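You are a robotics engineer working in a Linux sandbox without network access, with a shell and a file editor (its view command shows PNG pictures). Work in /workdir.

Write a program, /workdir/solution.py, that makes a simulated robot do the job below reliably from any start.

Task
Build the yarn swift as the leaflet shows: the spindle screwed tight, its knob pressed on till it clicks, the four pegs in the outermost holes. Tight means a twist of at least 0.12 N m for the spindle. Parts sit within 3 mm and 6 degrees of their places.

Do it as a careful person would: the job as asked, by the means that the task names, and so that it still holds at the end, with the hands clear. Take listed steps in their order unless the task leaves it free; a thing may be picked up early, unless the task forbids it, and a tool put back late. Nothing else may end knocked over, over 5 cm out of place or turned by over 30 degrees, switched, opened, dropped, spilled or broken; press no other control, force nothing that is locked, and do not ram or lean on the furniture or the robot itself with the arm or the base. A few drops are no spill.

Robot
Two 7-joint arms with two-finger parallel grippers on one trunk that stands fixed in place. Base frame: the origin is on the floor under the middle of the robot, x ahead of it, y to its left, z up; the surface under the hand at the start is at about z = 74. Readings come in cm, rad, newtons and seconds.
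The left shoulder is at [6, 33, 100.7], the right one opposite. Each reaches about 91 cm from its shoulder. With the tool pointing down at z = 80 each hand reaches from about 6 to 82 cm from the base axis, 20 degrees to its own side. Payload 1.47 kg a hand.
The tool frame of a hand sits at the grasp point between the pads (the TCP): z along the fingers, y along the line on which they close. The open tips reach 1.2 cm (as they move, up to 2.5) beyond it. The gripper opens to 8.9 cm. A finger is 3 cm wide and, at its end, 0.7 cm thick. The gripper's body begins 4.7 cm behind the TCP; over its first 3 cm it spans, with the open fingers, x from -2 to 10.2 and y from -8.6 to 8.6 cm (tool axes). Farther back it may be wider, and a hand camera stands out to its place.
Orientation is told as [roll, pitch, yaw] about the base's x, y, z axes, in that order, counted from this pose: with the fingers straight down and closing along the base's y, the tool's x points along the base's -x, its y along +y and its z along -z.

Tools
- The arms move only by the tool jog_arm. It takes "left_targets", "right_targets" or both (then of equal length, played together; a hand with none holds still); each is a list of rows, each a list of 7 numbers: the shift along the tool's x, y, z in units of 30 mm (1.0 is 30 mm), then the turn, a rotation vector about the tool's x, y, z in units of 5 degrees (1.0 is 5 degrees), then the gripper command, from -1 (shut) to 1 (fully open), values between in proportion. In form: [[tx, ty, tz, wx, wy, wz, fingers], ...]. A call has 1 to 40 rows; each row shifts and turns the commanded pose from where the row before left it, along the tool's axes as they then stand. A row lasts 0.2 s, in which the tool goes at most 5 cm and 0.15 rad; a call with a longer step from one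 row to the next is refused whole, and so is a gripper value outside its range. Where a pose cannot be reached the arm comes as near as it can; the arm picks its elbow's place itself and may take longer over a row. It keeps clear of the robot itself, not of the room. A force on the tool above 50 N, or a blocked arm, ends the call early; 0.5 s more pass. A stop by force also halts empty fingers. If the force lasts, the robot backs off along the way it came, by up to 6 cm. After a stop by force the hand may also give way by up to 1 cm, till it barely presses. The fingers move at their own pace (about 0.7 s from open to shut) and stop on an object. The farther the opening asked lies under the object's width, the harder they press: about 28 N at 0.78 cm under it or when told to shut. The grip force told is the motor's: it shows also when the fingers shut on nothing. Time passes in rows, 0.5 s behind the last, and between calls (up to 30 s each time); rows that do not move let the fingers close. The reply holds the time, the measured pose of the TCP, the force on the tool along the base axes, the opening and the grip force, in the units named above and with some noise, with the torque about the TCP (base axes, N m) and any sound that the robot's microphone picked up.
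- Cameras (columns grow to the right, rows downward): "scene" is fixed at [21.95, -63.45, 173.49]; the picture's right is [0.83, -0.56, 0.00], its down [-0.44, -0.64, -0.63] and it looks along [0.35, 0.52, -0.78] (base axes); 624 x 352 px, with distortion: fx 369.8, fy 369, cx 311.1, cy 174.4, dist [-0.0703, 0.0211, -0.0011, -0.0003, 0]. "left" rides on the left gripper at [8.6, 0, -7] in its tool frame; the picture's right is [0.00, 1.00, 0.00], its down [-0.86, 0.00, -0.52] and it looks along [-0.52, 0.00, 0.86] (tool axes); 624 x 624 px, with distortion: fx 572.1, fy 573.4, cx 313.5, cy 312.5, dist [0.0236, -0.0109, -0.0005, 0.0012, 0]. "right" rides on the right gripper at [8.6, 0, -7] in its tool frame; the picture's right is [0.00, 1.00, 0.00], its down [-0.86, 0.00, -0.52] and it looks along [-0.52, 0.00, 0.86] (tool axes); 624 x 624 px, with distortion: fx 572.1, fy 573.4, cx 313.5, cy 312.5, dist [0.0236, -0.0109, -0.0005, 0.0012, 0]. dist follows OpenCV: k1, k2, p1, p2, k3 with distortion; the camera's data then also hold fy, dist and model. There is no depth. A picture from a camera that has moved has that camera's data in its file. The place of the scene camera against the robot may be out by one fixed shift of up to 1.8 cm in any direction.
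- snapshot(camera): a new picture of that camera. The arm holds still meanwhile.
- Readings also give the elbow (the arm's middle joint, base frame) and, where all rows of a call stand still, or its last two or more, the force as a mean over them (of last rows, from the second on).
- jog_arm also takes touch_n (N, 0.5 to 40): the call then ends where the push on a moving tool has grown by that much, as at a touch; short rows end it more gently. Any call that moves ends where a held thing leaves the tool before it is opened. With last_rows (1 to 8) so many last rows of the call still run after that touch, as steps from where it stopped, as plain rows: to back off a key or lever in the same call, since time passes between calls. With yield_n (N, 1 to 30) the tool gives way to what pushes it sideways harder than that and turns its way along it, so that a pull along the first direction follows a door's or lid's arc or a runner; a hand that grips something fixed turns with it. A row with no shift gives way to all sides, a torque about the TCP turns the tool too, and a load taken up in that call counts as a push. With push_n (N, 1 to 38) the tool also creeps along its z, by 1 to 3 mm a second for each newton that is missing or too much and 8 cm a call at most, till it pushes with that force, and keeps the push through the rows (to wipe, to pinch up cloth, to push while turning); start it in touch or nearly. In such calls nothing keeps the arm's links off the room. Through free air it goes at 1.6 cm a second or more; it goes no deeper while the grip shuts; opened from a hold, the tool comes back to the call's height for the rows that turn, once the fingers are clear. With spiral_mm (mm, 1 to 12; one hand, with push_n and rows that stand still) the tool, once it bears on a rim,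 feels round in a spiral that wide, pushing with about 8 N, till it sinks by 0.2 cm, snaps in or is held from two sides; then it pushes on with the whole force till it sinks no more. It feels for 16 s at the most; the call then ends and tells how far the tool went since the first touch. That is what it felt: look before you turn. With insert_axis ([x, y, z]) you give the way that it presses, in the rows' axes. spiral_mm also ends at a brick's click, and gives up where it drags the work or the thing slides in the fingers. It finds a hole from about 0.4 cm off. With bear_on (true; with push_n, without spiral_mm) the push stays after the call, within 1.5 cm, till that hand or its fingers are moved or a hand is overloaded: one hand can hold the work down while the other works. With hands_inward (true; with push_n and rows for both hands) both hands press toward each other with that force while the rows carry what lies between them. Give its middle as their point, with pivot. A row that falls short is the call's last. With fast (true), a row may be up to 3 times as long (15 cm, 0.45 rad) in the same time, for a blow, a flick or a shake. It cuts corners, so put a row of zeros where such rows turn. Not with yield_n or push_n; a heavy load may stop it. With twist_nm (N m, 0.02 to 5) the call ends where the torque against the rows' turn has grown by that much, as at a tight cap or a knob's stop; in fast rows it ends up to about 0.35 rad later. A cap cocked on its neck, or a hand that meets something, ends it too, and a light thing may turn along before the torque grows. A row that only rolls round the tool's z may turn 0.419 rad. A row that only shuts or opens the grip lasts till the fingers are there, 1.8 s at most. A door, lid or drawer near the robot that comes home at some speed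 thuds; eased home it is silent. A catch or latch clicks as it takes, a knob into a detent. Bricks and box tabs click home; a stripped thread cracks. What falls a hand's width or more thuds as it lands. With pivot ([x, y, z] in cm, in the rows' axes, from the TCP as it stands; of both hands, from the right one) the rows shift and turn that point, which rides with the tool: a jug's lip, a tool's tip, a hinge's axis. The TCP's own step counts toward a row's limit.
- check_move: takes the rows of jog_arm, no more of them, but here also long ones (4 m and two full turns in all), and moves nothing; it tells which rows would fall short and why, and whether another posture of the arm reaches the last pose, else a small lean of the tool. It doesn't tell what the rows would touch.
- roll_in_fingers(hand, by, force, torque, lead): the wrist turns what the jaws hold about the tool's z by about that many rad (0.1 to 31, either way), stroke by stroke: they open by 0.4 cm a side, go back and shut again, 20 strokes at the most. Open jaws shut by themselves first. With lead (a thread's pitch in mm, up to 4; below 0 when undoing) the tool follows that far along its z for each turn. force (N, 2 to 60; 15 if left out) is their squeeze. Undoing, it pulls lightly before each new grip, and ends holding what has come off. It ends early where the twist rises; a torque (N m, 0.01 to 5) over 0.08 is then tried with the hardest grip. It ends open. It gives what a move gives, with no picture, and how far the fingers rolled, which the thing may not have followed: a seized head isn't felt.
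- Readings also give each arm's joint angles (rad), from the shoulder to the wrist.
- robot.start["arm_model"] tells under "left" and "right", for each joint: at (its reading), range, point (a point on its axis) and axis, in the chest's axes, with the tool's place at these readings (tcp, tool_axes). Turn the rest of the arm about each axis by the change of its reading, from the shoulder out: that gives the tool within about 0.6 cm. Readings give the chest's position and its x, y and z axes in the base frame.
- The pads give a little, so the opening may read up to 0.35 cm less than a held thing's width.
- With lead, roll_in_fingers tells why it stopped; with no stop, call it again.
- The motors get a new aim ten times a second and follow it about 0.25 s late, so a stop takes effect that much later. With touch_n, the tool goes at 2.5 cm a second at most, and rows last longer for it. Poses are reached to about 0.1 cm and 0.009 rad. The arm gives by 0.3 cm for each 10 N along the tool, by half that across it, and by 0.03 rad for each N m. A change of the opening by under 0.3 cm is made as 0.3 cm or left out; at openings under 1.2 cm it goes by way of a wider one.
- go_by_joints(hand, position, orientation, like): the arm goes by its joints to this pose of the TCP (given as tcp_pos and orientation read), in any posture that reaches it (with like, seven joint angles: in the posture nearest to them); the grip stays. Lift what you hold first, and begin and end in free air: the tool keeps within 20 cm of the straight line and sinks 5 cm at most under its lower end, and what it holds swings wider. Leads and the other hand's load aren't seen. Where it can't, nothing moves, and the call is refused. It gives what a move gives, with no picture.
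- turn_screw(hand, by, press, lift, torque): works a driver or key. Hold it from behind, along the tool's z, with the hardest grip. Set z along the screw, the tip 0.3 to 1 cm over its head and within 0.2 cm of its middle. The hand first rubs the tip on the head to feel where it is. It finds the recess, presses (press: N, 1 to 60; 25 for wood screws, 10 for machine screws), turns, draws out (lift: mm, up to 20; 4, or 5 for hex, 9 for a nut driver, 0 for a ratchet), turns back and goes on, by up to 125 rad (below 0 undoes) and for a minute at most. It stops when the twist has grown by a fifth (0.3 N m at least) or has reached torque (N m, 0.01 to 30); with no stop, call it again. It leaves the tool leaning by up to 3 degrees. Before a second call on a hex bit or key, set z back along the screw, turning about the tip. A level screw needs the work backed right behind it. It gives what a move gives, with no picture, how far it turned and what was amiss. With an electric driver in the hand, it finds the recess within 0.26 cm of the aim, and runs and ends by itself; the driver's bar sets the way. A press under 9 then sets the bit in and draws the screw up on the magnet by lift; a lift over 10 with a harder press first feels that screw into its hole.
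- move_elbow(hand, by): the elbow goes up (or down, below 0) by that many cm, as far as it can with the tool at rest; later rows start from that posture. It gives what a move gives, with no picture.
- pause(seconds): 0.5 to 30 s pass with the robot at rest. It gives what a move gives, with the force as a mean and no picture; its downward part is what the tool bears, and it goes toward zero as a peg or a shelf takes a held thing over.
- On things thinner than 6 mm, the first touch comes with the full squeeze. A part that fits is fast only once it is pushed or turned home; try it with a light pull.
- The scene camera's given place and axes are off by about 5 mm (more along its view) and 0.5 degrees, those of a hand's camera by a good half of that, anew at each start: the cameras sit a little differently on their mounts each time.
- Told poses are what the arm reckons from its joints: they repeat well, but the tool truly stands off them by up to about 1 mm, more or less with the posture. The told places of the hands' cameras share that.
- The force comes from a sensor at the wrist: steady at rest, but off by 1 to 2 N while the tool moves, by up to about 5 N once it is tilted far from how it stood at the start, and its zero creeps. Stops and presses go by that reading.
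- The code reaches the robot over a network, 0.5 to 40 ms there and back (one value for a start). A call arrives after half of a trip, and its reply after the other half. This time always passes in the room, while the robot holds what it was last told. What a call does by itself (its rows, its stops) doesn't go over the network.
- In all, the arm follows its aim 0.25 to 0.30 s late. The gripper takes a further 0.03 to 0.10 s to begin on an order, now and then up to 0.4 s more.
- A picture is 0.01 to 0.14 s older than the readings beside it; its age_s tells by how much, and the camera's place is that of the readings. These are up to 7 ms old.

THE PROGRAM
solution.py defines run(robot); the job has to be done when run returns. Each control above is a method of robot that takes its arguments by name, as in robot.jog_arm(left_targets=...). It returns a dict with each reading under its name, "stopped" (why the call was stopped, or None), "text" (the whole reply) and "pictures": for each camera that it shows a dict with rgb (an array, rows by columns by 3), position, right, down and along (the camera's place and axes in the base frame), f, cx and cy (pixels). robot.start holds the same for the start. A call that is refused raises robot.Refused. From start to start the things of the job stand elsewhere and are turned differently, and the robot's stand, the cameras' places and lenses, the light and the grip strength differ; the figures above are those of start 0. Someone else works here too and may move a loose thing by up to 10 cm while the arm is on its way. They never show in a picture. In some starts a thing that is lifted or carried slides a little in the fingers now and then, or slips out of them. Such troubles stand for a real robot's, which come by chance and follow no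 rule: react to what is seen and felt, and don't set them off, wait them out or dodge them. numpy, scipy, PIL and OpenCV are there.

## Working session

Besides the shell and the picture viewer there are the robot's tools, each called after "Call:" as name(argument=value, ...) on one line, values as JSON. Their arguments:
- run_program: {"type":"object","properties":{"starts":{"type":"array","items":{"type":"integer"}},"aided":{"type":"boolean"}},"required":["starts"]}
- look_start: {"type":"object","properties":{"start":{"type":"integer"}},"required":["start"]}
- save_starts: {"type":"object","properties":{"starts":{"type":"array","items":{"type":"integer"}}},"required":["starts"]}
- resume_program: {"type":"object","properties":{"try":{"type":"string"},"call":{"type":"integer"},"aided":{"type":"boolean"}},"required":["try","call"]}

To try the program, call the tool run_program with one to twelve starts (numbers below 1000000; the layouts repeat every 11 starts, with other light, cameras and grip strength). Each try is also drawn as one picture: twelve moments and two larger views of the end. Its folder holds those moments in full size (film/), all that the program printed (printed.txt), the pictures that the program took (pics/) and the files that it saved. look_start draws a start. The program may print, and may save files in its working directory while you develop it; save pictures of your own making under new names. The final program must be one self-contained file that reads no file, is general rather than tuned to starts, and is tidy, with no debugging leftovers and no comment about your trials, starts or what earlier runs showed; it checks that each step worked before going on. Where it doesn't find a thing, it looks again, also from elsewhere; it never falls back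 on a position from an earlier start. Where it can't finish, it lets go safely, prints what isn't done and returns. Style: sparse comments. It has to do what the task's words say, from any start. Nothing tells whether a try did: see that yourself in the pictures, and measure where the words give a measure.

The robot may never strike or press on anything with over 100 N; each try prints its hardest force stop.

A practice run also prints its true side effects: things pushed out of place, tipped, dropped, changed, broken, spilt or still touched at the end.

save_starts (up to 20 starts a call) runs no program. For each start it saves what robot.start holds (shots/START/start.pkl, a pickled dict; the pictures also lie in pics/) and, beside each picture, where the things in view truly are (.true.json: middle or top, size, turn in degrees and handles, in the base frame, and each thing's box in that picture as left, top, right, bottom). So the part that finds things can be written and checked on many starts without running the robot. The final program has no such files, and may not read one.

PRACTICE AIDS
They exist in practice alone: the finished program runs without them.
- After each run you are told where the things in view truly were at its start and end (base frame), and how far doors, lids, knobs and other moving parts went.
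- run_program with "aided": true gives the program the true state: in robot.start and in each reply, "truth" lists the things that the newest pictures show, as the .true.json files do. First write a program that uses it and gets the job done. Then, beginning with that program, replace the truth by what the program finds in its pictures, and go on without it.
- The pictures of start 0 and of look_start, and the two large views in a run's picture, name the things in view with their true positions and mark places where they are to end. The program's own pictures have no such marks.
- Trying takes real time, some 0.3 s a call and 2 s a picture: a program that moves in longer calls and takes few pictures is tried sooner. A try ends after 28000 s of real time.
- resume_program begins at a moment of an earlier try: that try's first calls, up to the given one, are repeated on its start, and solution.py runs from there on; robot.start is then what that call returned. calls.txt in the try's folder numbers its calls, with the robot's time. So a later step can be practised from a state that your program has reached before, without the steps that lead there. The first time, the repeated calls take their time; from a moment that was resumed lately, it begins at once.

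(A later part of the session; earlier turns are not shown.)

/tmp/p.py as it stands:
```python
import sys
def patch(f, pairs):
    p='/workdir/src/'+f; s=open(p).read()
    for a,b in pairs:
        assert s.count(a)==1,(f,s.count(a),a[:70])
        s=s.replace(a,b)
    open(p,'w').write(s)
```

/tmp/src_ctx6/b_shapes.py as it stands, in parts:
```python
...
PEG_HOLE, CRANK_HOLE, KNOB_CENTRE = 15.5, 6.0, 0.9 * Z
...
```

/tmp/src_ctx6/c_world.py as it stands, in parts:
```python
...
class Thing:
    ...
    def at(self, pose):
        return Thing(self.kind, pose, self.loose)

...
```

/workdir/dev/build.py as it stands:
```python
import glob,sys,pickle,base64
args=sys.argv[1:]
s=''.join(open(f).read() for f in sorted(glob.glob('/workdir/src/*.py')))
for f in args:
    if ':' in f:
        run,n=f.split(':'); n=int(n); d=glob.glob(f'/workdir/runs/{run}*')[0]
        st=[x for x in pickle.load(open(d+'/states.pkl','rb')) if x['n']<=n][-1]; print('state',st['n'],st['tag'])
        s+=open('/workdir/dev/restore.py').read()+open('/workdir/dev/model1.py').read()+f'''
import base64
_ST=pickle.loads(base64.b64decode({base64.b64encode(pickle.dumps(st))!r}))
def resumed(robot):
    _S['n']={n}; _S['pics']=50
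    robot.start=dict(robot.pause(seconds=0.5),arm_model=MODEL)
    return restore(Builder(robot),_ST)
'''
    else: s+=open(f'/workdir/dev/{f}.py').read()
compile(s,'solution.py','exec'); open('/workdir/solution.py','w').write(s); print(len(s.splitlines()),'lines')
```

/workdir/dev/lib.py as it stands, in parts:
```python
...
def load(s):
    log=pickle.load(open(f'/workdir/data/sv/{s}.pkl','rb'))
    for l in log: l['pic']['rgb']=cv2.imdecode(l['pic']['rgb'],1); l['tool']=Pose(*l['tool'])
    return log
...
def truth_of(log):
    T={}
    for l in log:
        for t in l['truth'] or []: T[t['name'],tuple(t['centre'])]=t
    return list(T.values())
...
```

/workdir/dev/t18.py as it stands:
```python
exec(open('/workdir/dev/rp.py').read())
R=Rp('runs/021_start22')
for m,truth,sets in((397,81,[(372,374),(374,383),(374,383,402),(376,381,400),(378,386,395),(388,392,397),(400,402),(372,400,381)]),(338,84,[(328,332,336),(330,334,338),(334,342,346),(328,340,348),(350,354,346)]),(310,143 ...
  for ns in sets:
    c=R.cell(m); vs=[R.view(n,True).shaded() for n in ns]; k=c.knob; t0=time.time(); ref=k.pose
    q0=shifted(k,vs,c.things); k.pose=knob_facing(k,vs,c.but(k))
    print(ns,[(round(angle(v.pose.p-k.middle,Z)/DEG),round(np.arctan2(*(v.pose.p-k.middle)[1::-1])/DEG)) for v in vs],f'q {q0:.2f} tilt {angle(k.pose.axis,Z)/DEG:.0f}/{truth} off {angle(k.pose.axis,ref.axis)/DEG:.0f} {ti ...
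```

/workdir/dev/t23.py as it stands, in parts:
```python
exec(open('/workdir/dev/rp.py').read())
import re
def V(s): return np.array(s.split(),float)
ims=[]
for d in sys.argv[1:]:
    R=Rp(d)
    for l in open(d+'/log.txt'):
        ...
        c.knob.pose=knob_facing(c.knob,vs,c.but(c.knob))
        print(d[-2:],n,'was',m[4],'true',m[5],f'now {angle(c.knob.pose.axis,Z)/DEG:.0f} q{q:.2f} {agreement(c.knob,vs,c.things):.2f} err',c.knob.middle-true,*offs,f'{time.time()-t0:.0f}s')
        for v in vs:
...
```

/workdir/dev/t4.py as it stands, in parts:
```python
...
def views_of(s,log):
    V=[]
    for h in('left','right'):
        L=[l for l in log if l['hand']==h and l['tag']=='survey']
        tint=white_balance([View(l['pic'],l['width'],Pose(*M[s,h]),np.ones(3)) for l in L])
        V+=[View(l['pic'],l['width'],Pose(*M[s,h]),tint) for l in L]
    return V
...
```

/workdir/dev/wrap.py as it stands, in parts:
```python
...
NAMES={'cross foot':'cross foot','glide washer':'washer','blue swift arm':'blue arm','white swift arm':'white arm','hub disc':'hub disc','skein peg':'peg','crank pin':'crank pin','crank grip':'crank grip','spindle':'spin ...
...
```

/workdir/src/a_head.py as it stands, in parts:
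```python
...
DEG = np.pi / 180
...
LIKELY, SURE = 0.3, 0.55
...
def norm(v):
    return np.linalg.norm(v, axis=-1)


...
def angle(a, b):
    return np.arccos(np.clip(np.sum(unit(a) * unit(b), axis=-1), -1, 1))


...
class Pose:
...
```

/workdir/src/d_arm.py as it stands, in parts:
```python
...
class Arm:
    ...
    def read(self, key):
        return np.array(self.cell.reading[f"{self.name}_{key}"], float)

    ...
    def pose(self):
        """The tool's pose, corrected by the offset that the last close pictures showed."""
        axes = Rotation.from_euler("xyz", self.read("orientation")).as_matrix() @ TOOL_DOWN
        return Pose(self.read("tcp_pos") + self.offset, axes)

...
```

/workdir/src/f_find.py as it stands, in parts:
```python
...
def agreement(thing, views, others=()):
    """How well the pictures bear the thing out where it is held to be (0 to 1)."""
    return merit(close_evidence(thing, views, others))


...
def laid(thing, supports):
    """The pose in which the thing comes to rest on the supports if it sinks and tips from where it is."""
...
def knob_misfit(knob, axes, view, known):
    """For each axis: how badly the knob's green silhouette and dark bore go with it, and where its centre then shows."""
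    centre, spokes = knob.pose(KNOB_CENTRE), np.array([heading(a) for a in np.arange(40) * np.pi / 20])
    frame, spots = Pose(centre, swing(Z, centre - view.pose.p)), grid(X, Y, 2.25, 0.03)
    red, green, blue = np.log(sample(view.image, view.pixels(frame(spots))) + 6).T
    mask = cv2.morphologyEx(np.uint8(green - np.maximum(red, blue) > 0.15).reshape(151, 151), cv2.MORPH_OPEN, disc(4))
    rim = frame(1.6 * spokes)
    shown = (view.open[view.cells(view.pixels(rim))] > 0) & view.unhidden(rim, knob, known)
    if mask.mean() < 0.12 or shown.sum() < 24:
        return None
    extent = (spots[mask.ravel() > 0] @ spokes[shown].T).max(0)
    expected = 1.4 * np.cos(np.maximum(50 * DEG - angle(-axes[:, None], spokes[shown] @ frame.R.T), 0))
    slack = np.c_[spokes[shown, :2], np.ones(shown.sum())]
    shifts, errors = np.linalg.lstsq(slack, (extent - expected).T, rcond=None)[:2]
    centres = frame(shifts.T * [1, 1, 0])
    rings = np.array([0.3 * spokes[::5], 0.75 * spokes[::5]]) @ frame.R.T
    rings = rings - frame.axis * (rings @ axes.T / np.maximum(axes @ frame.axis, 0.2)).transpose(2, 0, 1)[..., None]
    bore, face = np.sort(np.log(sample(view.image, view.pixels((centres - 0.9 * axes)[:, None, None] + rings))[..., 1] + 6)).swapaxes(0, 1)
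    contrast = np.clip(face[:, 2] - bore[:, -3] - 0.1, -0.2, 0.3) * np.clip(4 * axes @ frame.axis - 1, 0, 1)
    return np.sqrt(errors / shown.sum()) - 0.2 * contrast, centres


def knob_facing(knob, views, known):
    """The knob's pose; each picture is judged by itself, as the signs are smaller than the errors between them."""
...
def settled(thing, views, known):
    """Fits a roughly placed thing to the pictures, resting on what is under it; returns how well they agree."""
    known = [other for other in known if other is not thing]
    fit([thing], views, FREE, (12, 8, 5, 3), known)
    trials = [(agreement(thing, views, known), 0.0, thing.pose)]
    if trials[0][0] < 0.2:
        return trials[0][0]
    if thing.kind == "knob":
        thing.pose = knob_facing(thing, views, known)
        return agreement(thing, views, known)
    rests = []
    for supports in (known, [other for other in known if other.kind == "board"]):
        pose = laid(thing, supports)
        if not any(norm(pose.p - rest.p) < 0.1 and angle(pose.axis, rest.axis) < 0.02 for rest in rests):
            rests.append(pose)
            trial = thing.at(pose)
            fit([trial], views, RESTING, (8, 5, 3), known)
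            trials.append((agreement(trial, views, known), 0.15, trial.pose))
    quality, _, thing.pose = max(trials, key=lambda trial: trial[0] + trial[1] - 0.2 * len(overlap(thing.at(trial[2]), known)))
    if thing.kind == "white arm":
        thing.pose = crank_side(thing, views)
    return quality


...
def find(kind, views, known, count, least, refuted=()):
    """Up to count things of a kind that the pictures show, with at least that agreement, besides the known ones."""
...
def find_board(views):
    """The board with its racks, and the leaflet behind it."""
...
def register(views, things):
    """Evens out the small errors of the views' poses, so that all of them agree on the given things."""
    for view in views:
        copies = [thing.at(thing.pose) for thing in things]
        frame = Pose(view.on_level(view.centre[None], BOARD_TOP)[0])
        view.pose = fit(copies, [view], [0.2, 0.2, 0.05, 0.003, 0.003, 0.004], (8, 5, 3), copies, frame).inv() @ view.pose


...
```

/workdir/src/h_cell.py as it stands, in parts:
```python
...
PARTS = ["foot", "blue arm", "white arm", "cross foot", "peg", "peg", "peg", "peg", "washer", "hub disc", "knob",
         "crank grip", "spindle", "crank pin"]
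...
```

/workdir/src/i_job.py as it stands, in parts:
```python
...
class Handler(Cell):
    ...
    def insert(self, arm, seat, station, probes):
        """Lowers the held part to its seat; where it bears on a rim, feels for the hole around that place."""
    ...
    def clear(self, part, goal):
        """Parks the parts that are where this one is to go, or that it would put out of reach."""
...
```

View /tmp/a.png

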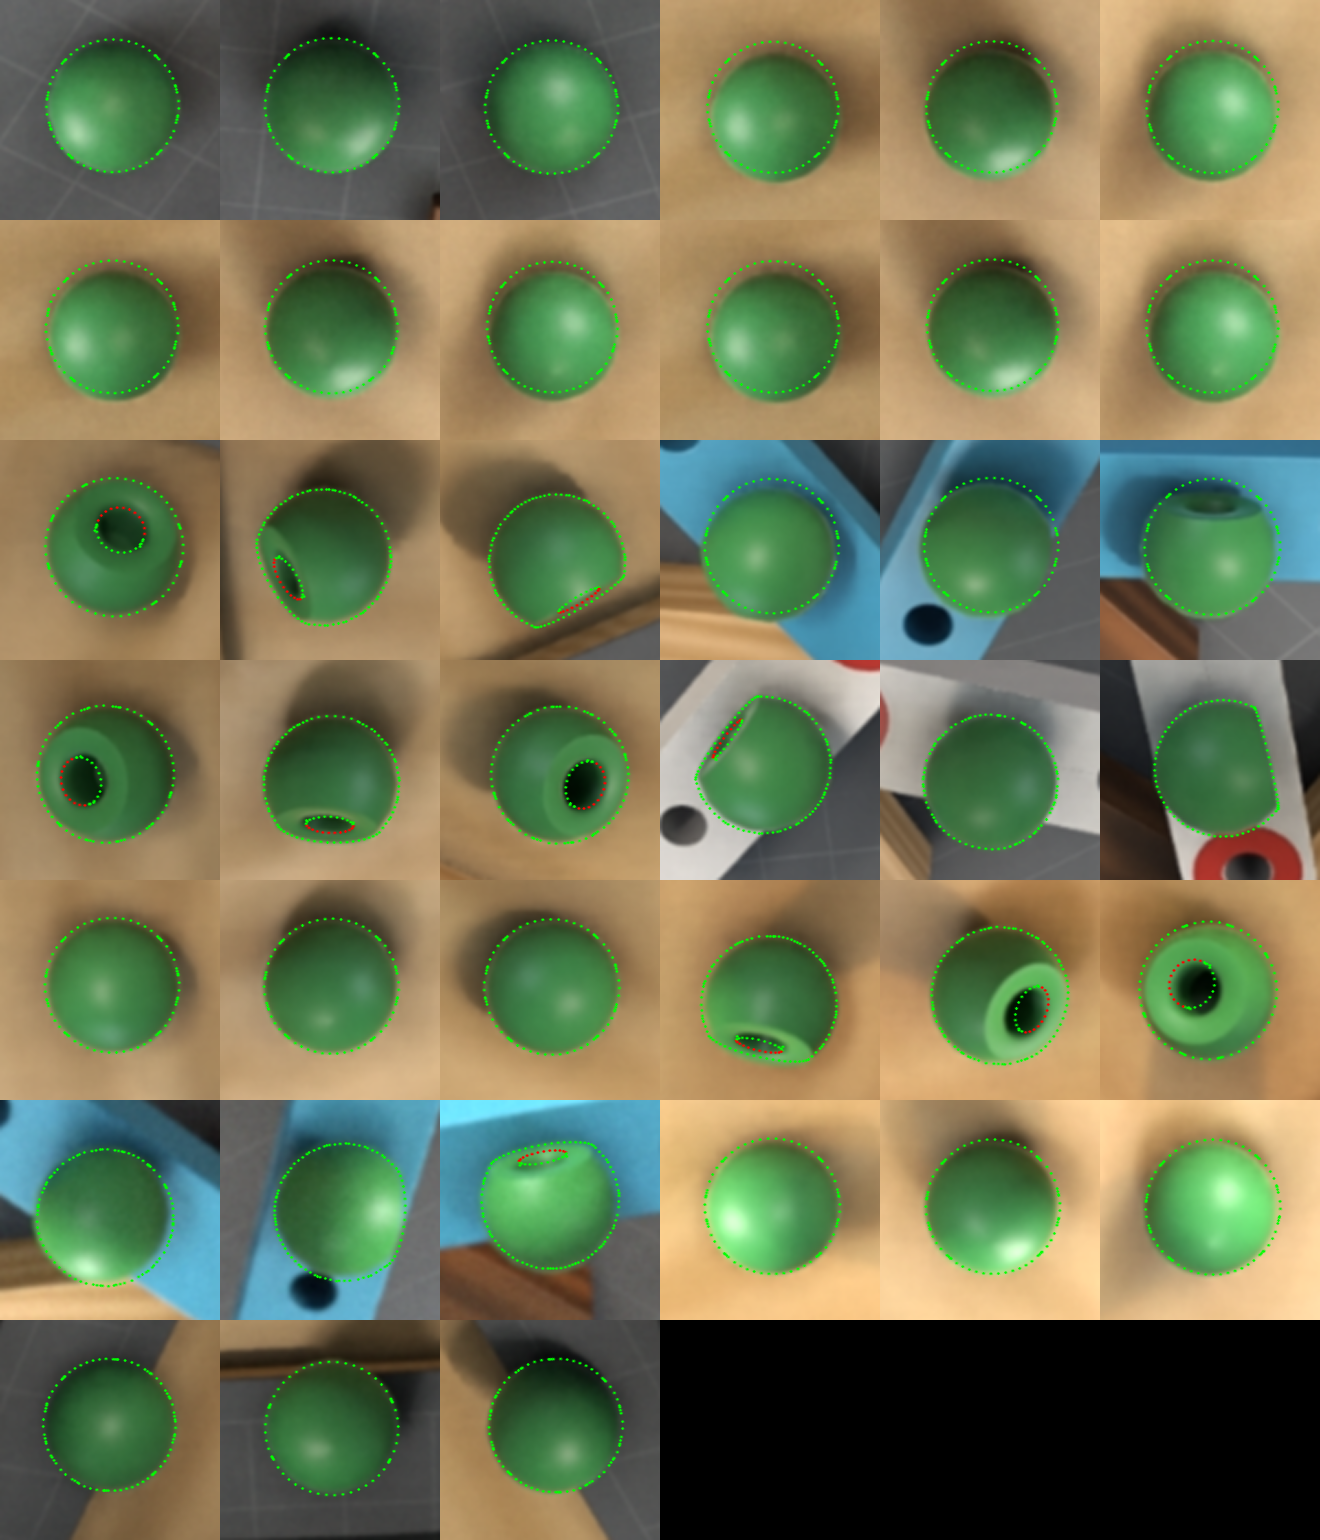

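```bash
cd /workdir; cat > /tmp/e4.py <<'E'
import sys; sys.path.insert(0,'/tmp')
from p import patch
patch('f_find.py',[("np.uint8(green - np.maximum(red, blue) > 0.15).reshape(151, 151)","np.uint8(green > np.maximum(red + 0.18, blue)).reshape(151, 151)")])
E
python3 /tmp/e4.py; OMP_NUM_THREADS=1 python3 dev/t23.py runs/026_start* | sed 's/\[ /[/g; s/  */ /g' | cut -c1-65 & OMP_NUM_THREADS=1 python3 dev/t18.py > /tmp/o2; wait; cat /tmp/o2; python3 - <<'E'
import cv2
im=cv2.imread('/tmp/a.png'); import numpy as np
cv2.imwrite('/tmp/b.png',np.vstack([im[440:660],im[1100:1320]]))
E
```

```text
24 832 was 49.1 true 0 now 0 q0.87 0.84 err [-0.15 0.04 -0.03] [-
24 857 was 48.0 true 0 now 0 q0.66 0.40 err [0. 0.18 -0.05] [0.1 
24 887 was 50.7 true 0 now 0 q0.74 0.46 err [-0.14 -0.02 -0.05] [
24 916 was 50.4 true 0 now 0 q0.68 0.43 err [-0.12 -0.05 -0.05] [
25 343 was 122.1 true 122 now 127 q0.80 0.75 err [0.04 0.03 0.04]
25 370 was 44.6 true 78 now 75 q0.58 0.49 err [-0.12 -0.04 0.05] 
25 394 was 135.2 true 143 now 139 q0.74 0.70 err [-0.01 -0.13 0.0
25 424 was 81.6 true 83 now 83 q0.78 0.84 err [-0.07 -0.1 -0.04] 
25 451 was 0.0 true 0 now 0 q0.82 0.83 err [-0.1 0.08 -0.05] [0.0
33 281 was 146.0 true 143 now 135 q0.68 0.58 err [-0.29 0.06 0.02
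33 310 was 80.2 true 79 now 75 q0.68 0.67 err [-0.11 -0.13 0.01] 
33 343 was 0.0 true 0 now 0 q0.77 0.74 err [-0.14 -0.11 -0.05] [-
34 314 was 0.0 true 0 now 0 q0.88 0.82 err [-0.2 0.19 -0.06] [-0.
(372, 374) [(36, 149), (41, 115)] q 0.68 tilt 0/81 off 81 0s
(374, 383) [(40, 114), (26, -36)] q 0.63 tilt 79/81 off 2 0s
(374, 383, 402) [(40, 114), (26, -36), (40, 114)] q 0.63 tilt 55/81 off 26 0s
(376, 381, 400) [(46, 94), (26, 17), (36, 151)] q 0.63 tilt 71/81 off 10 0s
(378, 386, 395) [(54, 67), (46, 138), (35, 61)] q 0.65 tilt 0/81 off 81 0s
(388, 392, 397) [(55, 113), (58, 65), (39, 21)] q 0.62 tilt 75/81 off 8 0s
(400, 402) [(37, 150), (41, 115)] q 0.68 tilt 0/81 off 81 0s
(372, 400, 381) [(36, 150), (36, 151), (26, 17)] q 0.59 tilt 71/81 off 10 0s
(328, 332, 336) [(46, 80), (46, 39), (31, -32)] q 0.68 tilt 0/84 off 84 0s
(330, 334, 338) [(43, 46), (43, 2), (23, -90)] q 0.71 tilt 67/84 off 19 0s
(334, 342, 346) [(43, 3), (44, 47), (54, 37)] q 0.72 tilt 0/84 off 84 0s
(328, 340, 348) [(46, 80), (46, 82), (52, 65)] q 0.68 tilt 0/84 off 84 0s
(350, 354, 346) [(51, 32), (37, 7), (54, 37)] q 0.78 tilt 0/84 off 84 0s
(308, 310) [(40, 111), (45, 79)] q 0.61 tilt 139/143 off 1 0s
```

View /tmp/b.png

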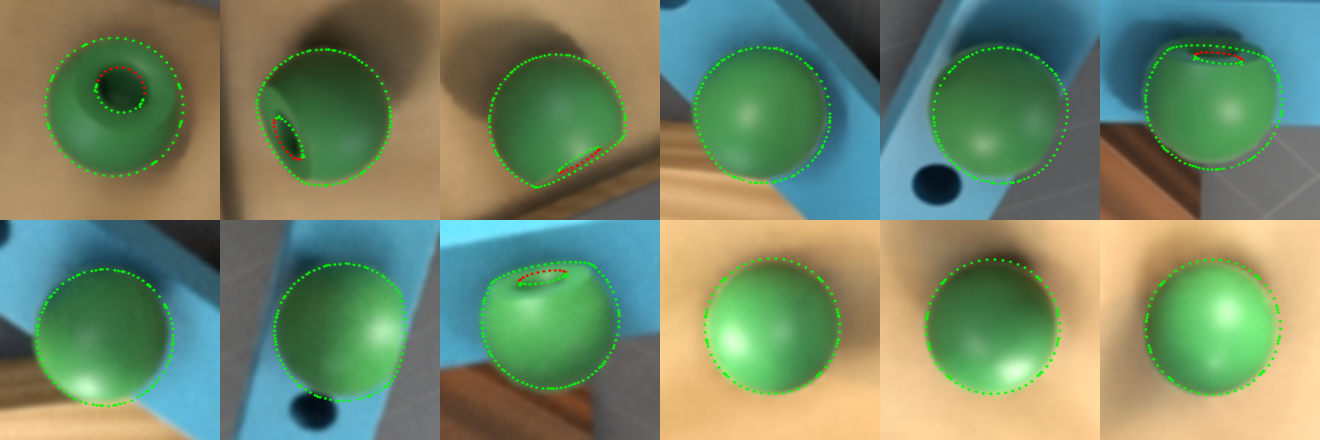

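```bash
cd /workdir; cat dev/t4.py; ls data/sv | head -30
```

```text
exec(open('dev/lib.py').read())
M=pickle.load(open('data/mounts.pkl','rb'))
def views_of(s,log):
    V=[]
    for h in('left','right'):
        L=[l for l in log if l['hand']==h and l['tag']=='survey']
        tint=white_balance([View(l['pic'],l['width'],Pose(*M[s,h]),np.ones(3)) for l in L])
        V+=[View(l['pic'],l['width'],Pose(*M[s,h]),tint) for l in L]
    return V
if __name__=='__main__':
  for s in map(int,sys.argv[1:]):
    log=load(s); T=truth_of(log); t0=time.time(); V=views_of(s,log)
    known=find_board(V); register(V,known); out=f'{s} board {known[0].pose.p} {known[0].pose.yaw/DEG:.1f} leaflet {known[-1].pose.p} {known[-1].pose.yaw/DEG:.1f} {time.time()-t0:.0f}s\n'
    for kind,n in [('foot',1),('blue arm',1),('white arm',1),('cross foot',1),('peg',4),('washer',1),('hub disc',1),('knob',1),('crank grip',1),('spindle',1),('crank pin',1)]:
        t0=time.time(); F=find(kind,V,known,n); known+=F
        keep=out; out=f'  {kind:10s} {time.time()-t0:4.1f}s '+('MISSING ' if len(F)<n else '')
        for f in F:
            c=[t for t in T if NAMES[t['name']]==kind]
            if not c: continue
            t=min(c,key=lambda t:norm(t['centre']-f.middle)); e=norm(t['centre']-f.middle); tilt=angle(f.pose.axis,Z)/DEG
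            out+=f"q{f.quality:.2f} e{e:.2f} t{tilt:.0f}/{t['tilt']} "+('' if f.shape.round else f"y{wrap(f.pose.yaw/DEG-t['yaw'],360 if kind=='white arm' else 180):.1f} ")+('!!! ' if e>.3 or abs(tilt-t['tilt'])>4 else '')
        rest=[q for q,t in find.found if not overlap(t,F) and t not in F]
        out+=f"| other {max(rest,default=0):.2f}\n"
        out=keep+(out if '!!!' in out or 'MISS' in out or max(rest,default=0)>.42 or min(f.quality for f in F)<.6 else '')
    print(out,end='',flush=True)
    pickle.dump([(t.kind,t.pose.p,t.pose.R,t.loose) for t in known],open(f'data/sv/k{s}.pkl','wb'))
11.pkl
12.pkl
13.pkl
14.pkl
15.pkl
16.pkl
17.pkl
18.pkl
19.pkl
20.pkl
21.pkl
k11.pkl
k12.pkl
k13.pkl
k14.pkl
k15.pkl
k16.pkl
k17.pkl
k18.pkl
k19.pkl
k20.pkl
k21.pkl
```

```bash
cd /workdir; cat > dev/t24.py <<'E'
exec(open('dev/t4.py').read().split("if __name__")[0])
for s in map(int,sys.argv[1:]):
    log=load(s); T=truth_of(log); t0=time.time(); V=views_of(s,log)
    known=find_board(V); register(V,known); out=f'{s}:'
    for kind in dict.fromkeys(PARTS):
        n=PARTS.count(kind); F=find(kind,V,known,n,SURE); known+=F
        if len(F)<n: out+=f' MISSING {kind}'
        for f in F:
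            t=min([t for t in T if NAMES[t['name']]==kind],key=lambda t:norm(t['centre']-f.middle)); e=norm(t['centre']-f.middle); tilt=angle(f.pose.axis,Z)/DEG
            if kind=='knob' or e>.35 or abs(tilt-t['tilt'])>5: out+=f" {kind} q{agreement(f,V,known):.2f} e{e:.2f} t{tilt:.0f}/{t['tilt']}"
    print(out,f'{time.time()-t0:.0f}s',flush=True)
E
(OMP_NUM_THREADS=1 python3 dev/t24.py 11 12 13 14 15 16 > /tmp/o1 2>&1 & OMP_NUM_THREADS=1 python3 dev/t24.py 17 18 19 20 21 > /tmp/o2 2>&1; wait); cat /tmp/o1 /tmp/o2
```

```text
11: knob q0.66 e0.07 t139/143 37s
12: MISSING knob 38s
13: knob q0.81 e0.11 t0/0 47s
14: knob q0.69 e0.05 t127/122 44s
15: knob q0.64 e0.37 t71/0 43s
16: MISSING knob 39s
17: knob q0.80 e0.09 t0/0 37s
18: knob q0.55 e0.50 t63/0 40s
19: knob q0.67 e0.09 t0/0 44s
20: knob q0.56 e0.36 t67/0 44s
21: MISSING knob 43s
```

```bash
cd /workdir; cat > /tmp/e5.py <<'E'
import sys; sys.path.insert(0,'/tmp')
from p import patch
patch('f_find.py',[("""    if thing.kind == "knob":
        thing.pose = knob_facing(thing, views, known)
        return agreement(thing, views, known)
    rests = []
    for supports in (known, [other for other in known if other.kind == "board"]):
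        pose = laid(thing, supports)
""","""    rests, starts = [], [thing.pose]
    if thing.kind == "knob":
        starts = [Pose(thing.pose(KNOB_CENTRE) - 0.5 * KNOB_CENTRE), knob_facing(thing, views, known)]
    for start, supports in itertools.product(starts, (known, [other for other in known if other.kind == "board"])):
        pose = laid(thing.at(start), supports)
""")])
E
python3 /tmp/e5.py; cat > /tmp/t25.py <<'E'
s=open('/workdir/dev/t23.py').read()
s=s.replace("import re","""import re
_m=knob_misfit; _A=[]
def knob_misfit(*a):
    r=_m(*a); r and _A.append(r[0]); return r
""",1).replace("print(d[-2:],n,","m_=np.mean(_A,0); print(d[-2:],n,len(_A),f'up {m_[0]:.3f} tipped {m_[1:].min():.3f}',_A.clear() or '',")
exec(s)
E
(OMP_NUM_THREADS=1 python3 dev/t24.py 12 15 16 18 20 21 > /tmp/o1 2>&1 & OMP_NUM_THREADS=1 python3 /tmp/t25.py runs/026_start* | cut -c1-70 > /tmp/o2 2>&1;  OMP_NUM_THREADS=1 python3 dev/t24.py 11 14 >> /tmp/o2; wait); cat /tmp/o1 /tmp/o2
```

```text
12: knob q0.84 e0.05 t0/0 38s
15: knob q0.83 e0.06 t0/0 39s
16: knob q0.87 e0.13 t0/0 40s
18: knob q0.79 e0.30 t0/0 39s
20: knob q0.69 e0.12 t0/0 43s
21: knob q0.85 e0.14 t0/0 43s
24 832 3 up 0.012 tipped 0.030  was 49.1 true 0 now 0 q0.87 0.84 err [
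24 857 3 up 0.014 tipped 0.030  was 48.0 true 0 now 0 q0.66 0.40 err [
24 887 3 up 0.016 tipped 0.030  was 50.7 true 0 now 0 q0.74 0.46 err [
24 916 3 up 0.017 tipped 0.031  was 50.4 true 0 now 0 q0.68 0.43 err [
25 343 3 up 0.046 tipped 0.003  was 122.1 true 122 now 127 q0.80 0.75 
25 370 3 up 0.029 tipped 0.021  was 44.6 true 78 now 75 q0.58 0.49 err
25 394 3 up 0.023 tipped -0.022  was 135.2 true 143 now 139 q0.74 0.70
25 424 3 up 0.051 tipped 0.028  was 81.6 true 83 now 83 q0.78 0.84 err
25 451 3 up 0.010 tipped 0.030  was 0.0 true 0 now 0 q0.82 0.83 err [-
33 281 3 up 0.026 tipped -0.017  was 146.0 true 143 now 135 q0.68 0.58
33 310 3 up 0.042 tipped 0.031  was 80.2 true 79 now 75 q0.68 0.67 err
33 343 3 up 0.017 tipped 0.030  was 0.0 true 0 now 0 q0.77 0.74 err [-
34 314 3 up 0.030 tipped 0.028  was 0.0 true 0 now 0 q0.88 0.82 err [-
11: knob q0.67 e0.06 t139/143 39s
14: knob q0.75 e0.07 t127/122 41s
```

```bash
cd /workdir && python3 dev/build.py wrap && wc -l solution.py src/*.py && python3 -c "import ast;ast.parse(open('solution.py').read())" && cat dev/wrap.py && cat dev/sum.py
```

```text
2182 lines
  2182 solution.py
   109 src/a_head.py
   210 src/b_shapes.py
    78 src/c_world.py
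   246 src/d_arm.py
   220 src/e_sight.py
   293 src/f_find.py
   201 src/g_plan.py
   283 src/h_cell.py
   456 src/i_job.py
  4278 total


# ================= dev wrapper =================
import pickle, time, traceback
np.set_printoptions(precision=2, suppress=True, linewidth=200)
_Q = open('q.txt', 'w'); _T = open('text.txt', 'w'); _L = open('log.txt', 'w'); _REC = []; _S = dict(n=0, truth={}, t0=time.time(), pics=0)
NAMES={'cross foot':'cross foot','glide washer':'washer','blue swift arm':'blue arm','white swift arm':'white arm','hub disc':'hub disc','skein peg':'peg','crank pin':'crank pin','crank grip':'crank grip','spindle':'spindle','spindle knob':'knob','swift foot':'foot'}
def _log(*a): print(f"#{_S['n']} {time.time()-_S['t0']:.0f}s", *a, file=_L, flush=True)
def _tr(thing):
    c = [t for t in _S.get('last') or [] if NAMES.get(t['name']) == thing.kind]
    if not c: return ''
    t = min(c, key=lambda t: norm(t['centre'] - thing.middle))
    return f" |err {thing.middle - t['centre']} tilt {angle(thing.pose.axis, Z)/DEG:.1f}/{t['tilt']}" + ('' if thing.shape.round else f" dyaw {wrap(thing.pose.yaw/DEG - t['yaw'], 180):.1f}")
class _Robot:
    def __init__(s, r): s.r, s.start, s.Refused = r, r.start, r.Refused
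    def __getattr__(s, name):
        def f(**k):
            r = getattr(s.r, name)(**k); _S['n'] += 1
            if name == 'snapshot':
                _S['last'] = r.get('truth'); _S['pics'] += 1
                for t in r.get('truth') or []:
                    key = t['name']; old = _S['truth'].setdefault(key, [])
                    if not any(norm(np.array(t['centre']) - c) < 1.0 for c in old): old.append(np.array(t['centre'])); _S['pics'] > 18 and _log('   truth', key, t['centre'], 'tilt', t['tilt'])
            else:
                h = k.get('hand') or ('left' if 'left_targets' in k else 'right')
                opts = {a: b for a, b in k.items() if a.endswith('_n') or a.endswith('_nm')}
                snd = {a: b for a, b in r.items() if 'sound' in a.lower() and b}
                if (r['stopped'] or opts or snd) and not (set(opts) == {'touch_n'} and opts['touch_n'] > 3 and not r['stopped']) or _S.get('verbose'):
                    _log('    ', name, h, len(k.get(h + '_targets', [])), opts, (r['stopped'] or '').replace('stopped in ', '').replace('(left hand)', '').replace('(right hand)', '').replace('the force on the tool changed by as much as was asked', 'TOUCH')[:50].split('; the comm')[0], 'p', np.array(r[h + '_tcp_pos']), 'F', np.array(r[h + '_contact_force']), 'T', np.round(r[h + '_torque'], 3).tolist(), 'w', r[h + '_width'], snd or '')
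                print(_S['n'], h, *r[h + '_joint angles'], *r[h + '_tcp_pos'], *r[h + '_orientation'], *r[h + '_elbow'], file=_Q, flush=True)
                extra = [l for l in r['text'].split('\n') if not l.startswith(('left_', 'right_', 'chest', 'clock', 'left joints', 'right joints', 'stopped in row', 'the left tool went', 'the right tool went'))]
                if extra: print(_S['n'], *extra, file=_T, flush=True)
                for word in ('heard', 'short'):
                    if word in r['text']: _log('    TEXT', r['text'][max(0, r['text'].index(word) - 60):r['text'].index(word) + 140].replace('\n', ' '))
            return r
        return f
def _wrap(cls, name, before=None, after=None):
    old = getattr(cls, name)
    def f(*a, **k):
        x = before and before(*a, **k)
        try: r = old(*a, **k)
        except Trouble as t:
            if not hasattr(t, 'seen'): t.seen = 1; _log('TROUBLE in', name, ':', t)
            raise
        after and after(r, x, *a, **k)
        return r
    setattr(cls, name, f)
def _state(c):
    ix = lambda t: c.parts.index(t)
    return dict(n=_S['n'], fixed=[(t.kind, t.pose.p, t.pose.R) for t in c.things if not t.loose], parts=[(t.pose.p, t.pose.R, t.entry, t.station and (t.station.support.kind, t.station.support.pose.p, t.station.local.p, t.station.local.R, t.station.entry)) for t in c.parts], lost=[ix(t) for t in c.lost], base=[ix(t) for t in c.base], facing=c.facing, places={ix(t): (ix(s.support), s.local.p) for t, s in c.places.items()}, rotor=[ix(t) for t in c.rotor], reading={k: v for k, v in c.reading.items() if k.startswith(('left_', 'right_'))},
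        arms=[dict(mount=(a.mount.p, a.mount.R), tint=a.tint, offset=a.offset, opening=a.opening, span=a.span, width=a.width, held=a.held and ix(a.held), hold=a.hold and (a.hold.p, a.hold.R)) for a in c.arms])
def _rec(c, tag): _REC.append(dict(_state(c), tag=tag)); pickle.dump(_REC, open('states.pkl', 'wb'))
def _lean(t): return f"lean{angle(t.axis,-Z)/DEG:.0f}{'u' if t.R[2,0]>0 else 'd'} yaw{np.arctan2(-t.R[1,0],-t.R[0,0])/DEG:.0f}"
def _after_inspect(views, x, c, arm, poses, opening=None, focus=None):
    _rec(c, 'inspect')
    _log('  inspect', arm.name, len(poses), 'offset', arm.offset, (f"{focus.kind} q{agreement(focus, views, c.things):.2f} at {focus.middle}" + _tr(focus)) if focus else 'foot' + _tr(c.foot), 'LOST ' + str([t.kind for t in c.lost]) if c.lost else '')
def _before_hold(c, arm, view): return arm.hold, view.open
def _after_hold(r, x, c, arm, view):
    m = arm.held.shape.middle; d = turn_of(arm.hold.R @ x[0].R.T) / DEG; v = view.shaded(); v.open = x[1]; t = arm.held.at(view.tool @ arm.hold)
    _log('  hold', arm.held.kind, 'mid', arm.hold(m) - x[0](m), 'origin', arm.hold.p - x[0].p, 'rot', d.round(1), f'q{agreement(t, [v]):.2f}', _tr(t))
_wrap(Cell, 'inspect', None, _after_inspect)
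_wrap(Cell, 'check_hold', _before_hold, _after_hold)
_wrap(Cell, 'correct', lambda c, arm, *a: arm.offset, lambda r, x, c, arm, v, t, re, w=None: w is not None and _log('  aim shift', arm.offset - x))
_wrap(Cell, 'lose', lambda c, t: _log('  LOSE', t.kind, t.middle))
_wrap(Cell, 'seek', lambda c, v, l: list(c.lost), lambda r, x, c, v, l: [_log('  FOUND', t.kind, t.middle, f'tilt {angle(t.pose.axis, Z)/DEG:.0f} q{agreement(t, v, c.things):.2f}') for t in x if t not in c.lost])
_wrap(Cell, 'survey', None, lambda r, x, c: _rec(c, 'survey'))
_wrap(Route, 'first_move', None, lambda r, x, ro, f=None: f and _log('  plan', ro.thing.kind, r and f"{ro.cost:.1f} {r[0].name} w{ro.grips.widths[r[2]]} c{ro.grips.costs[r[2]]:.1f} {_lean(r[1])} -> {r[3].support.kind} {'goal' if r[3] in ro.goals else 'via'}"))
_wrap(Builder, 'bring', lambda c, t, g: (_log('BRING', t.kind, t.middle, len(g)), _rec(c, 'bring ' + t.kind)))
_wrap(Builder, 'take', None, lambda r, x, c, ro, f: r and _log('  taken w', r[0].read('width'), 'grip', r[0].read('grasp_force')))
_wrap(Builder, 'leave', lambda c, a, s: None)
_wrap(Builder, 'insert', lambda c, arm, seat, e, p: _log('  insert', _lean(seat), 'told seat', seat.p - arm.offset), lambda r, x, c, arm, seat, e, p: _log('  inserted' if r else '  NOT IN', 'off', arm.pose.p - seat.p))
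_wrap(Builder, 'tighten', lambda c: (_log('TIGHTEN'), _rec(c, 'tighten')))
_wrap(Builder, 'press', lambda c, *a: (_log('PRESS'), _rec(c, 'press')))
_wrap(Builder, 'true_up', lambda c: (_log('TRUE UP'), _rec(c, 'true up')), lambda r, x, c: _log('  trued', r, 'foot', c.foot.pose.p, f'{c.foot.pose.yaw/DEG:.1f} facing {c.facing/DEG:.1f} rotor {c.rotor[0].pose.yaw/DEG:.1f}', [t.kind for t in c.missing]))
_wrap(Cell, 'overview', None, lambda r, x, c, a: _rec(c, 'overview'))
_wrap(Builder, 'swivel', lambda c, g, b, by: _log('SWIVEL', b.kind, by / DEG))
_wrap(Builder, 'grip', None)
_wrap(Builder, 'refuge', None, lambda r, x, c, a: _log('  REFUGE', r.support.kind, r.pose.p))
_wrap(Cell, 'examine', None, lambda r, x, c, k: (_rec(c, 'examine'), _log('  EXAMINED', k.middle, _tr(k))))
_wrap(Arm, 'glide', None)
_wrap(Builder, 'recover', lambda c: time.time() - _S['t0'] > 5000 and 1 / 0)
_run = run
def run(robot):
    try: _run(_Robot(robot))
    except Exception: print(traceback.format_exc()[-1200:]); _log(traceback.format_exc())
    _log('END', 'pics', _S['pics'], 'cpu', round(time.process_time())); print('calls', _S['n'], 'real', round(time.time() - _S['t0']), 'cpu', round(time.process_time()))
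import sys,glob,re
for a in sys.argv[1:]:
  for d in sorted(glob.glob(f'/workdir/runs/{a}*')):
    print('==',d.split('/')[-1]); steps=[""]; probes=0; out=[]; last=''
    for l in open(d+'/log.txt'):
        w=l.split(); l=l.rstrip()
        if len(w)<3 or not l.startswith('#'): out.append(l[:150]); continue
        if w[2]=='BRING': kind=l.split('BRING ')[1].split(' [')[0]; steps.append(f"{kind.replace(' ','_')}{w[0]}")
        elif w[2]=='plan' and l.endswith('via') and not steps[-1].endswith('v'): steps[-1]+='v'
        elif w[2]=='insert': probes=0
        elif w[2]=='jog_arm' and "'touch_n': 3}" in l: probes+=1
        elif w[2]=='jog_arm' and "'push_n': 4" in l: steps[-1]+='s'
        elif w[2]=='jog_arm' and "'push_n': 7" in l: steps[-1]+='t' if 'torque' not in l else 'T'
        elif w[2]=='inserted': steps[-1]+=f'/{probes}' if probes>1 else ''
        elif w[2]=='hold':
            m=re.findall(r'\[([^\]]*)\]',l); 
            if max(abs(float(x)) for x in m[0].split())>.15 or max(abs(float(x)) for x in m[2].split())>3: out.append(l[:150])
        elif w[2] in('TROUBLE','LOSE','NOT','REFUGE','EXAMINED','SWIVEL','trued','END','Traceback') or w[2]=='FOUND' and int(w[0][1:])>39 or w[2]=='TEXT' and 'snap' not in l:
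            k=' '.join(w[2:])
            if w[2]=='TEXT': k='TEXT '+l[l.find('heard') if 'heard' in l else l.find('short')-60:][:110]
            if k!=last: out.append(w[0]+' '+(w[1]+' ' if w[2]=='END' else '')+k[:130])
            last=k
        elif w[2]=='TEXT': steps[-1]+='!'
    print(' '.join(steps)); print('\n'.join(out[:45]))
```

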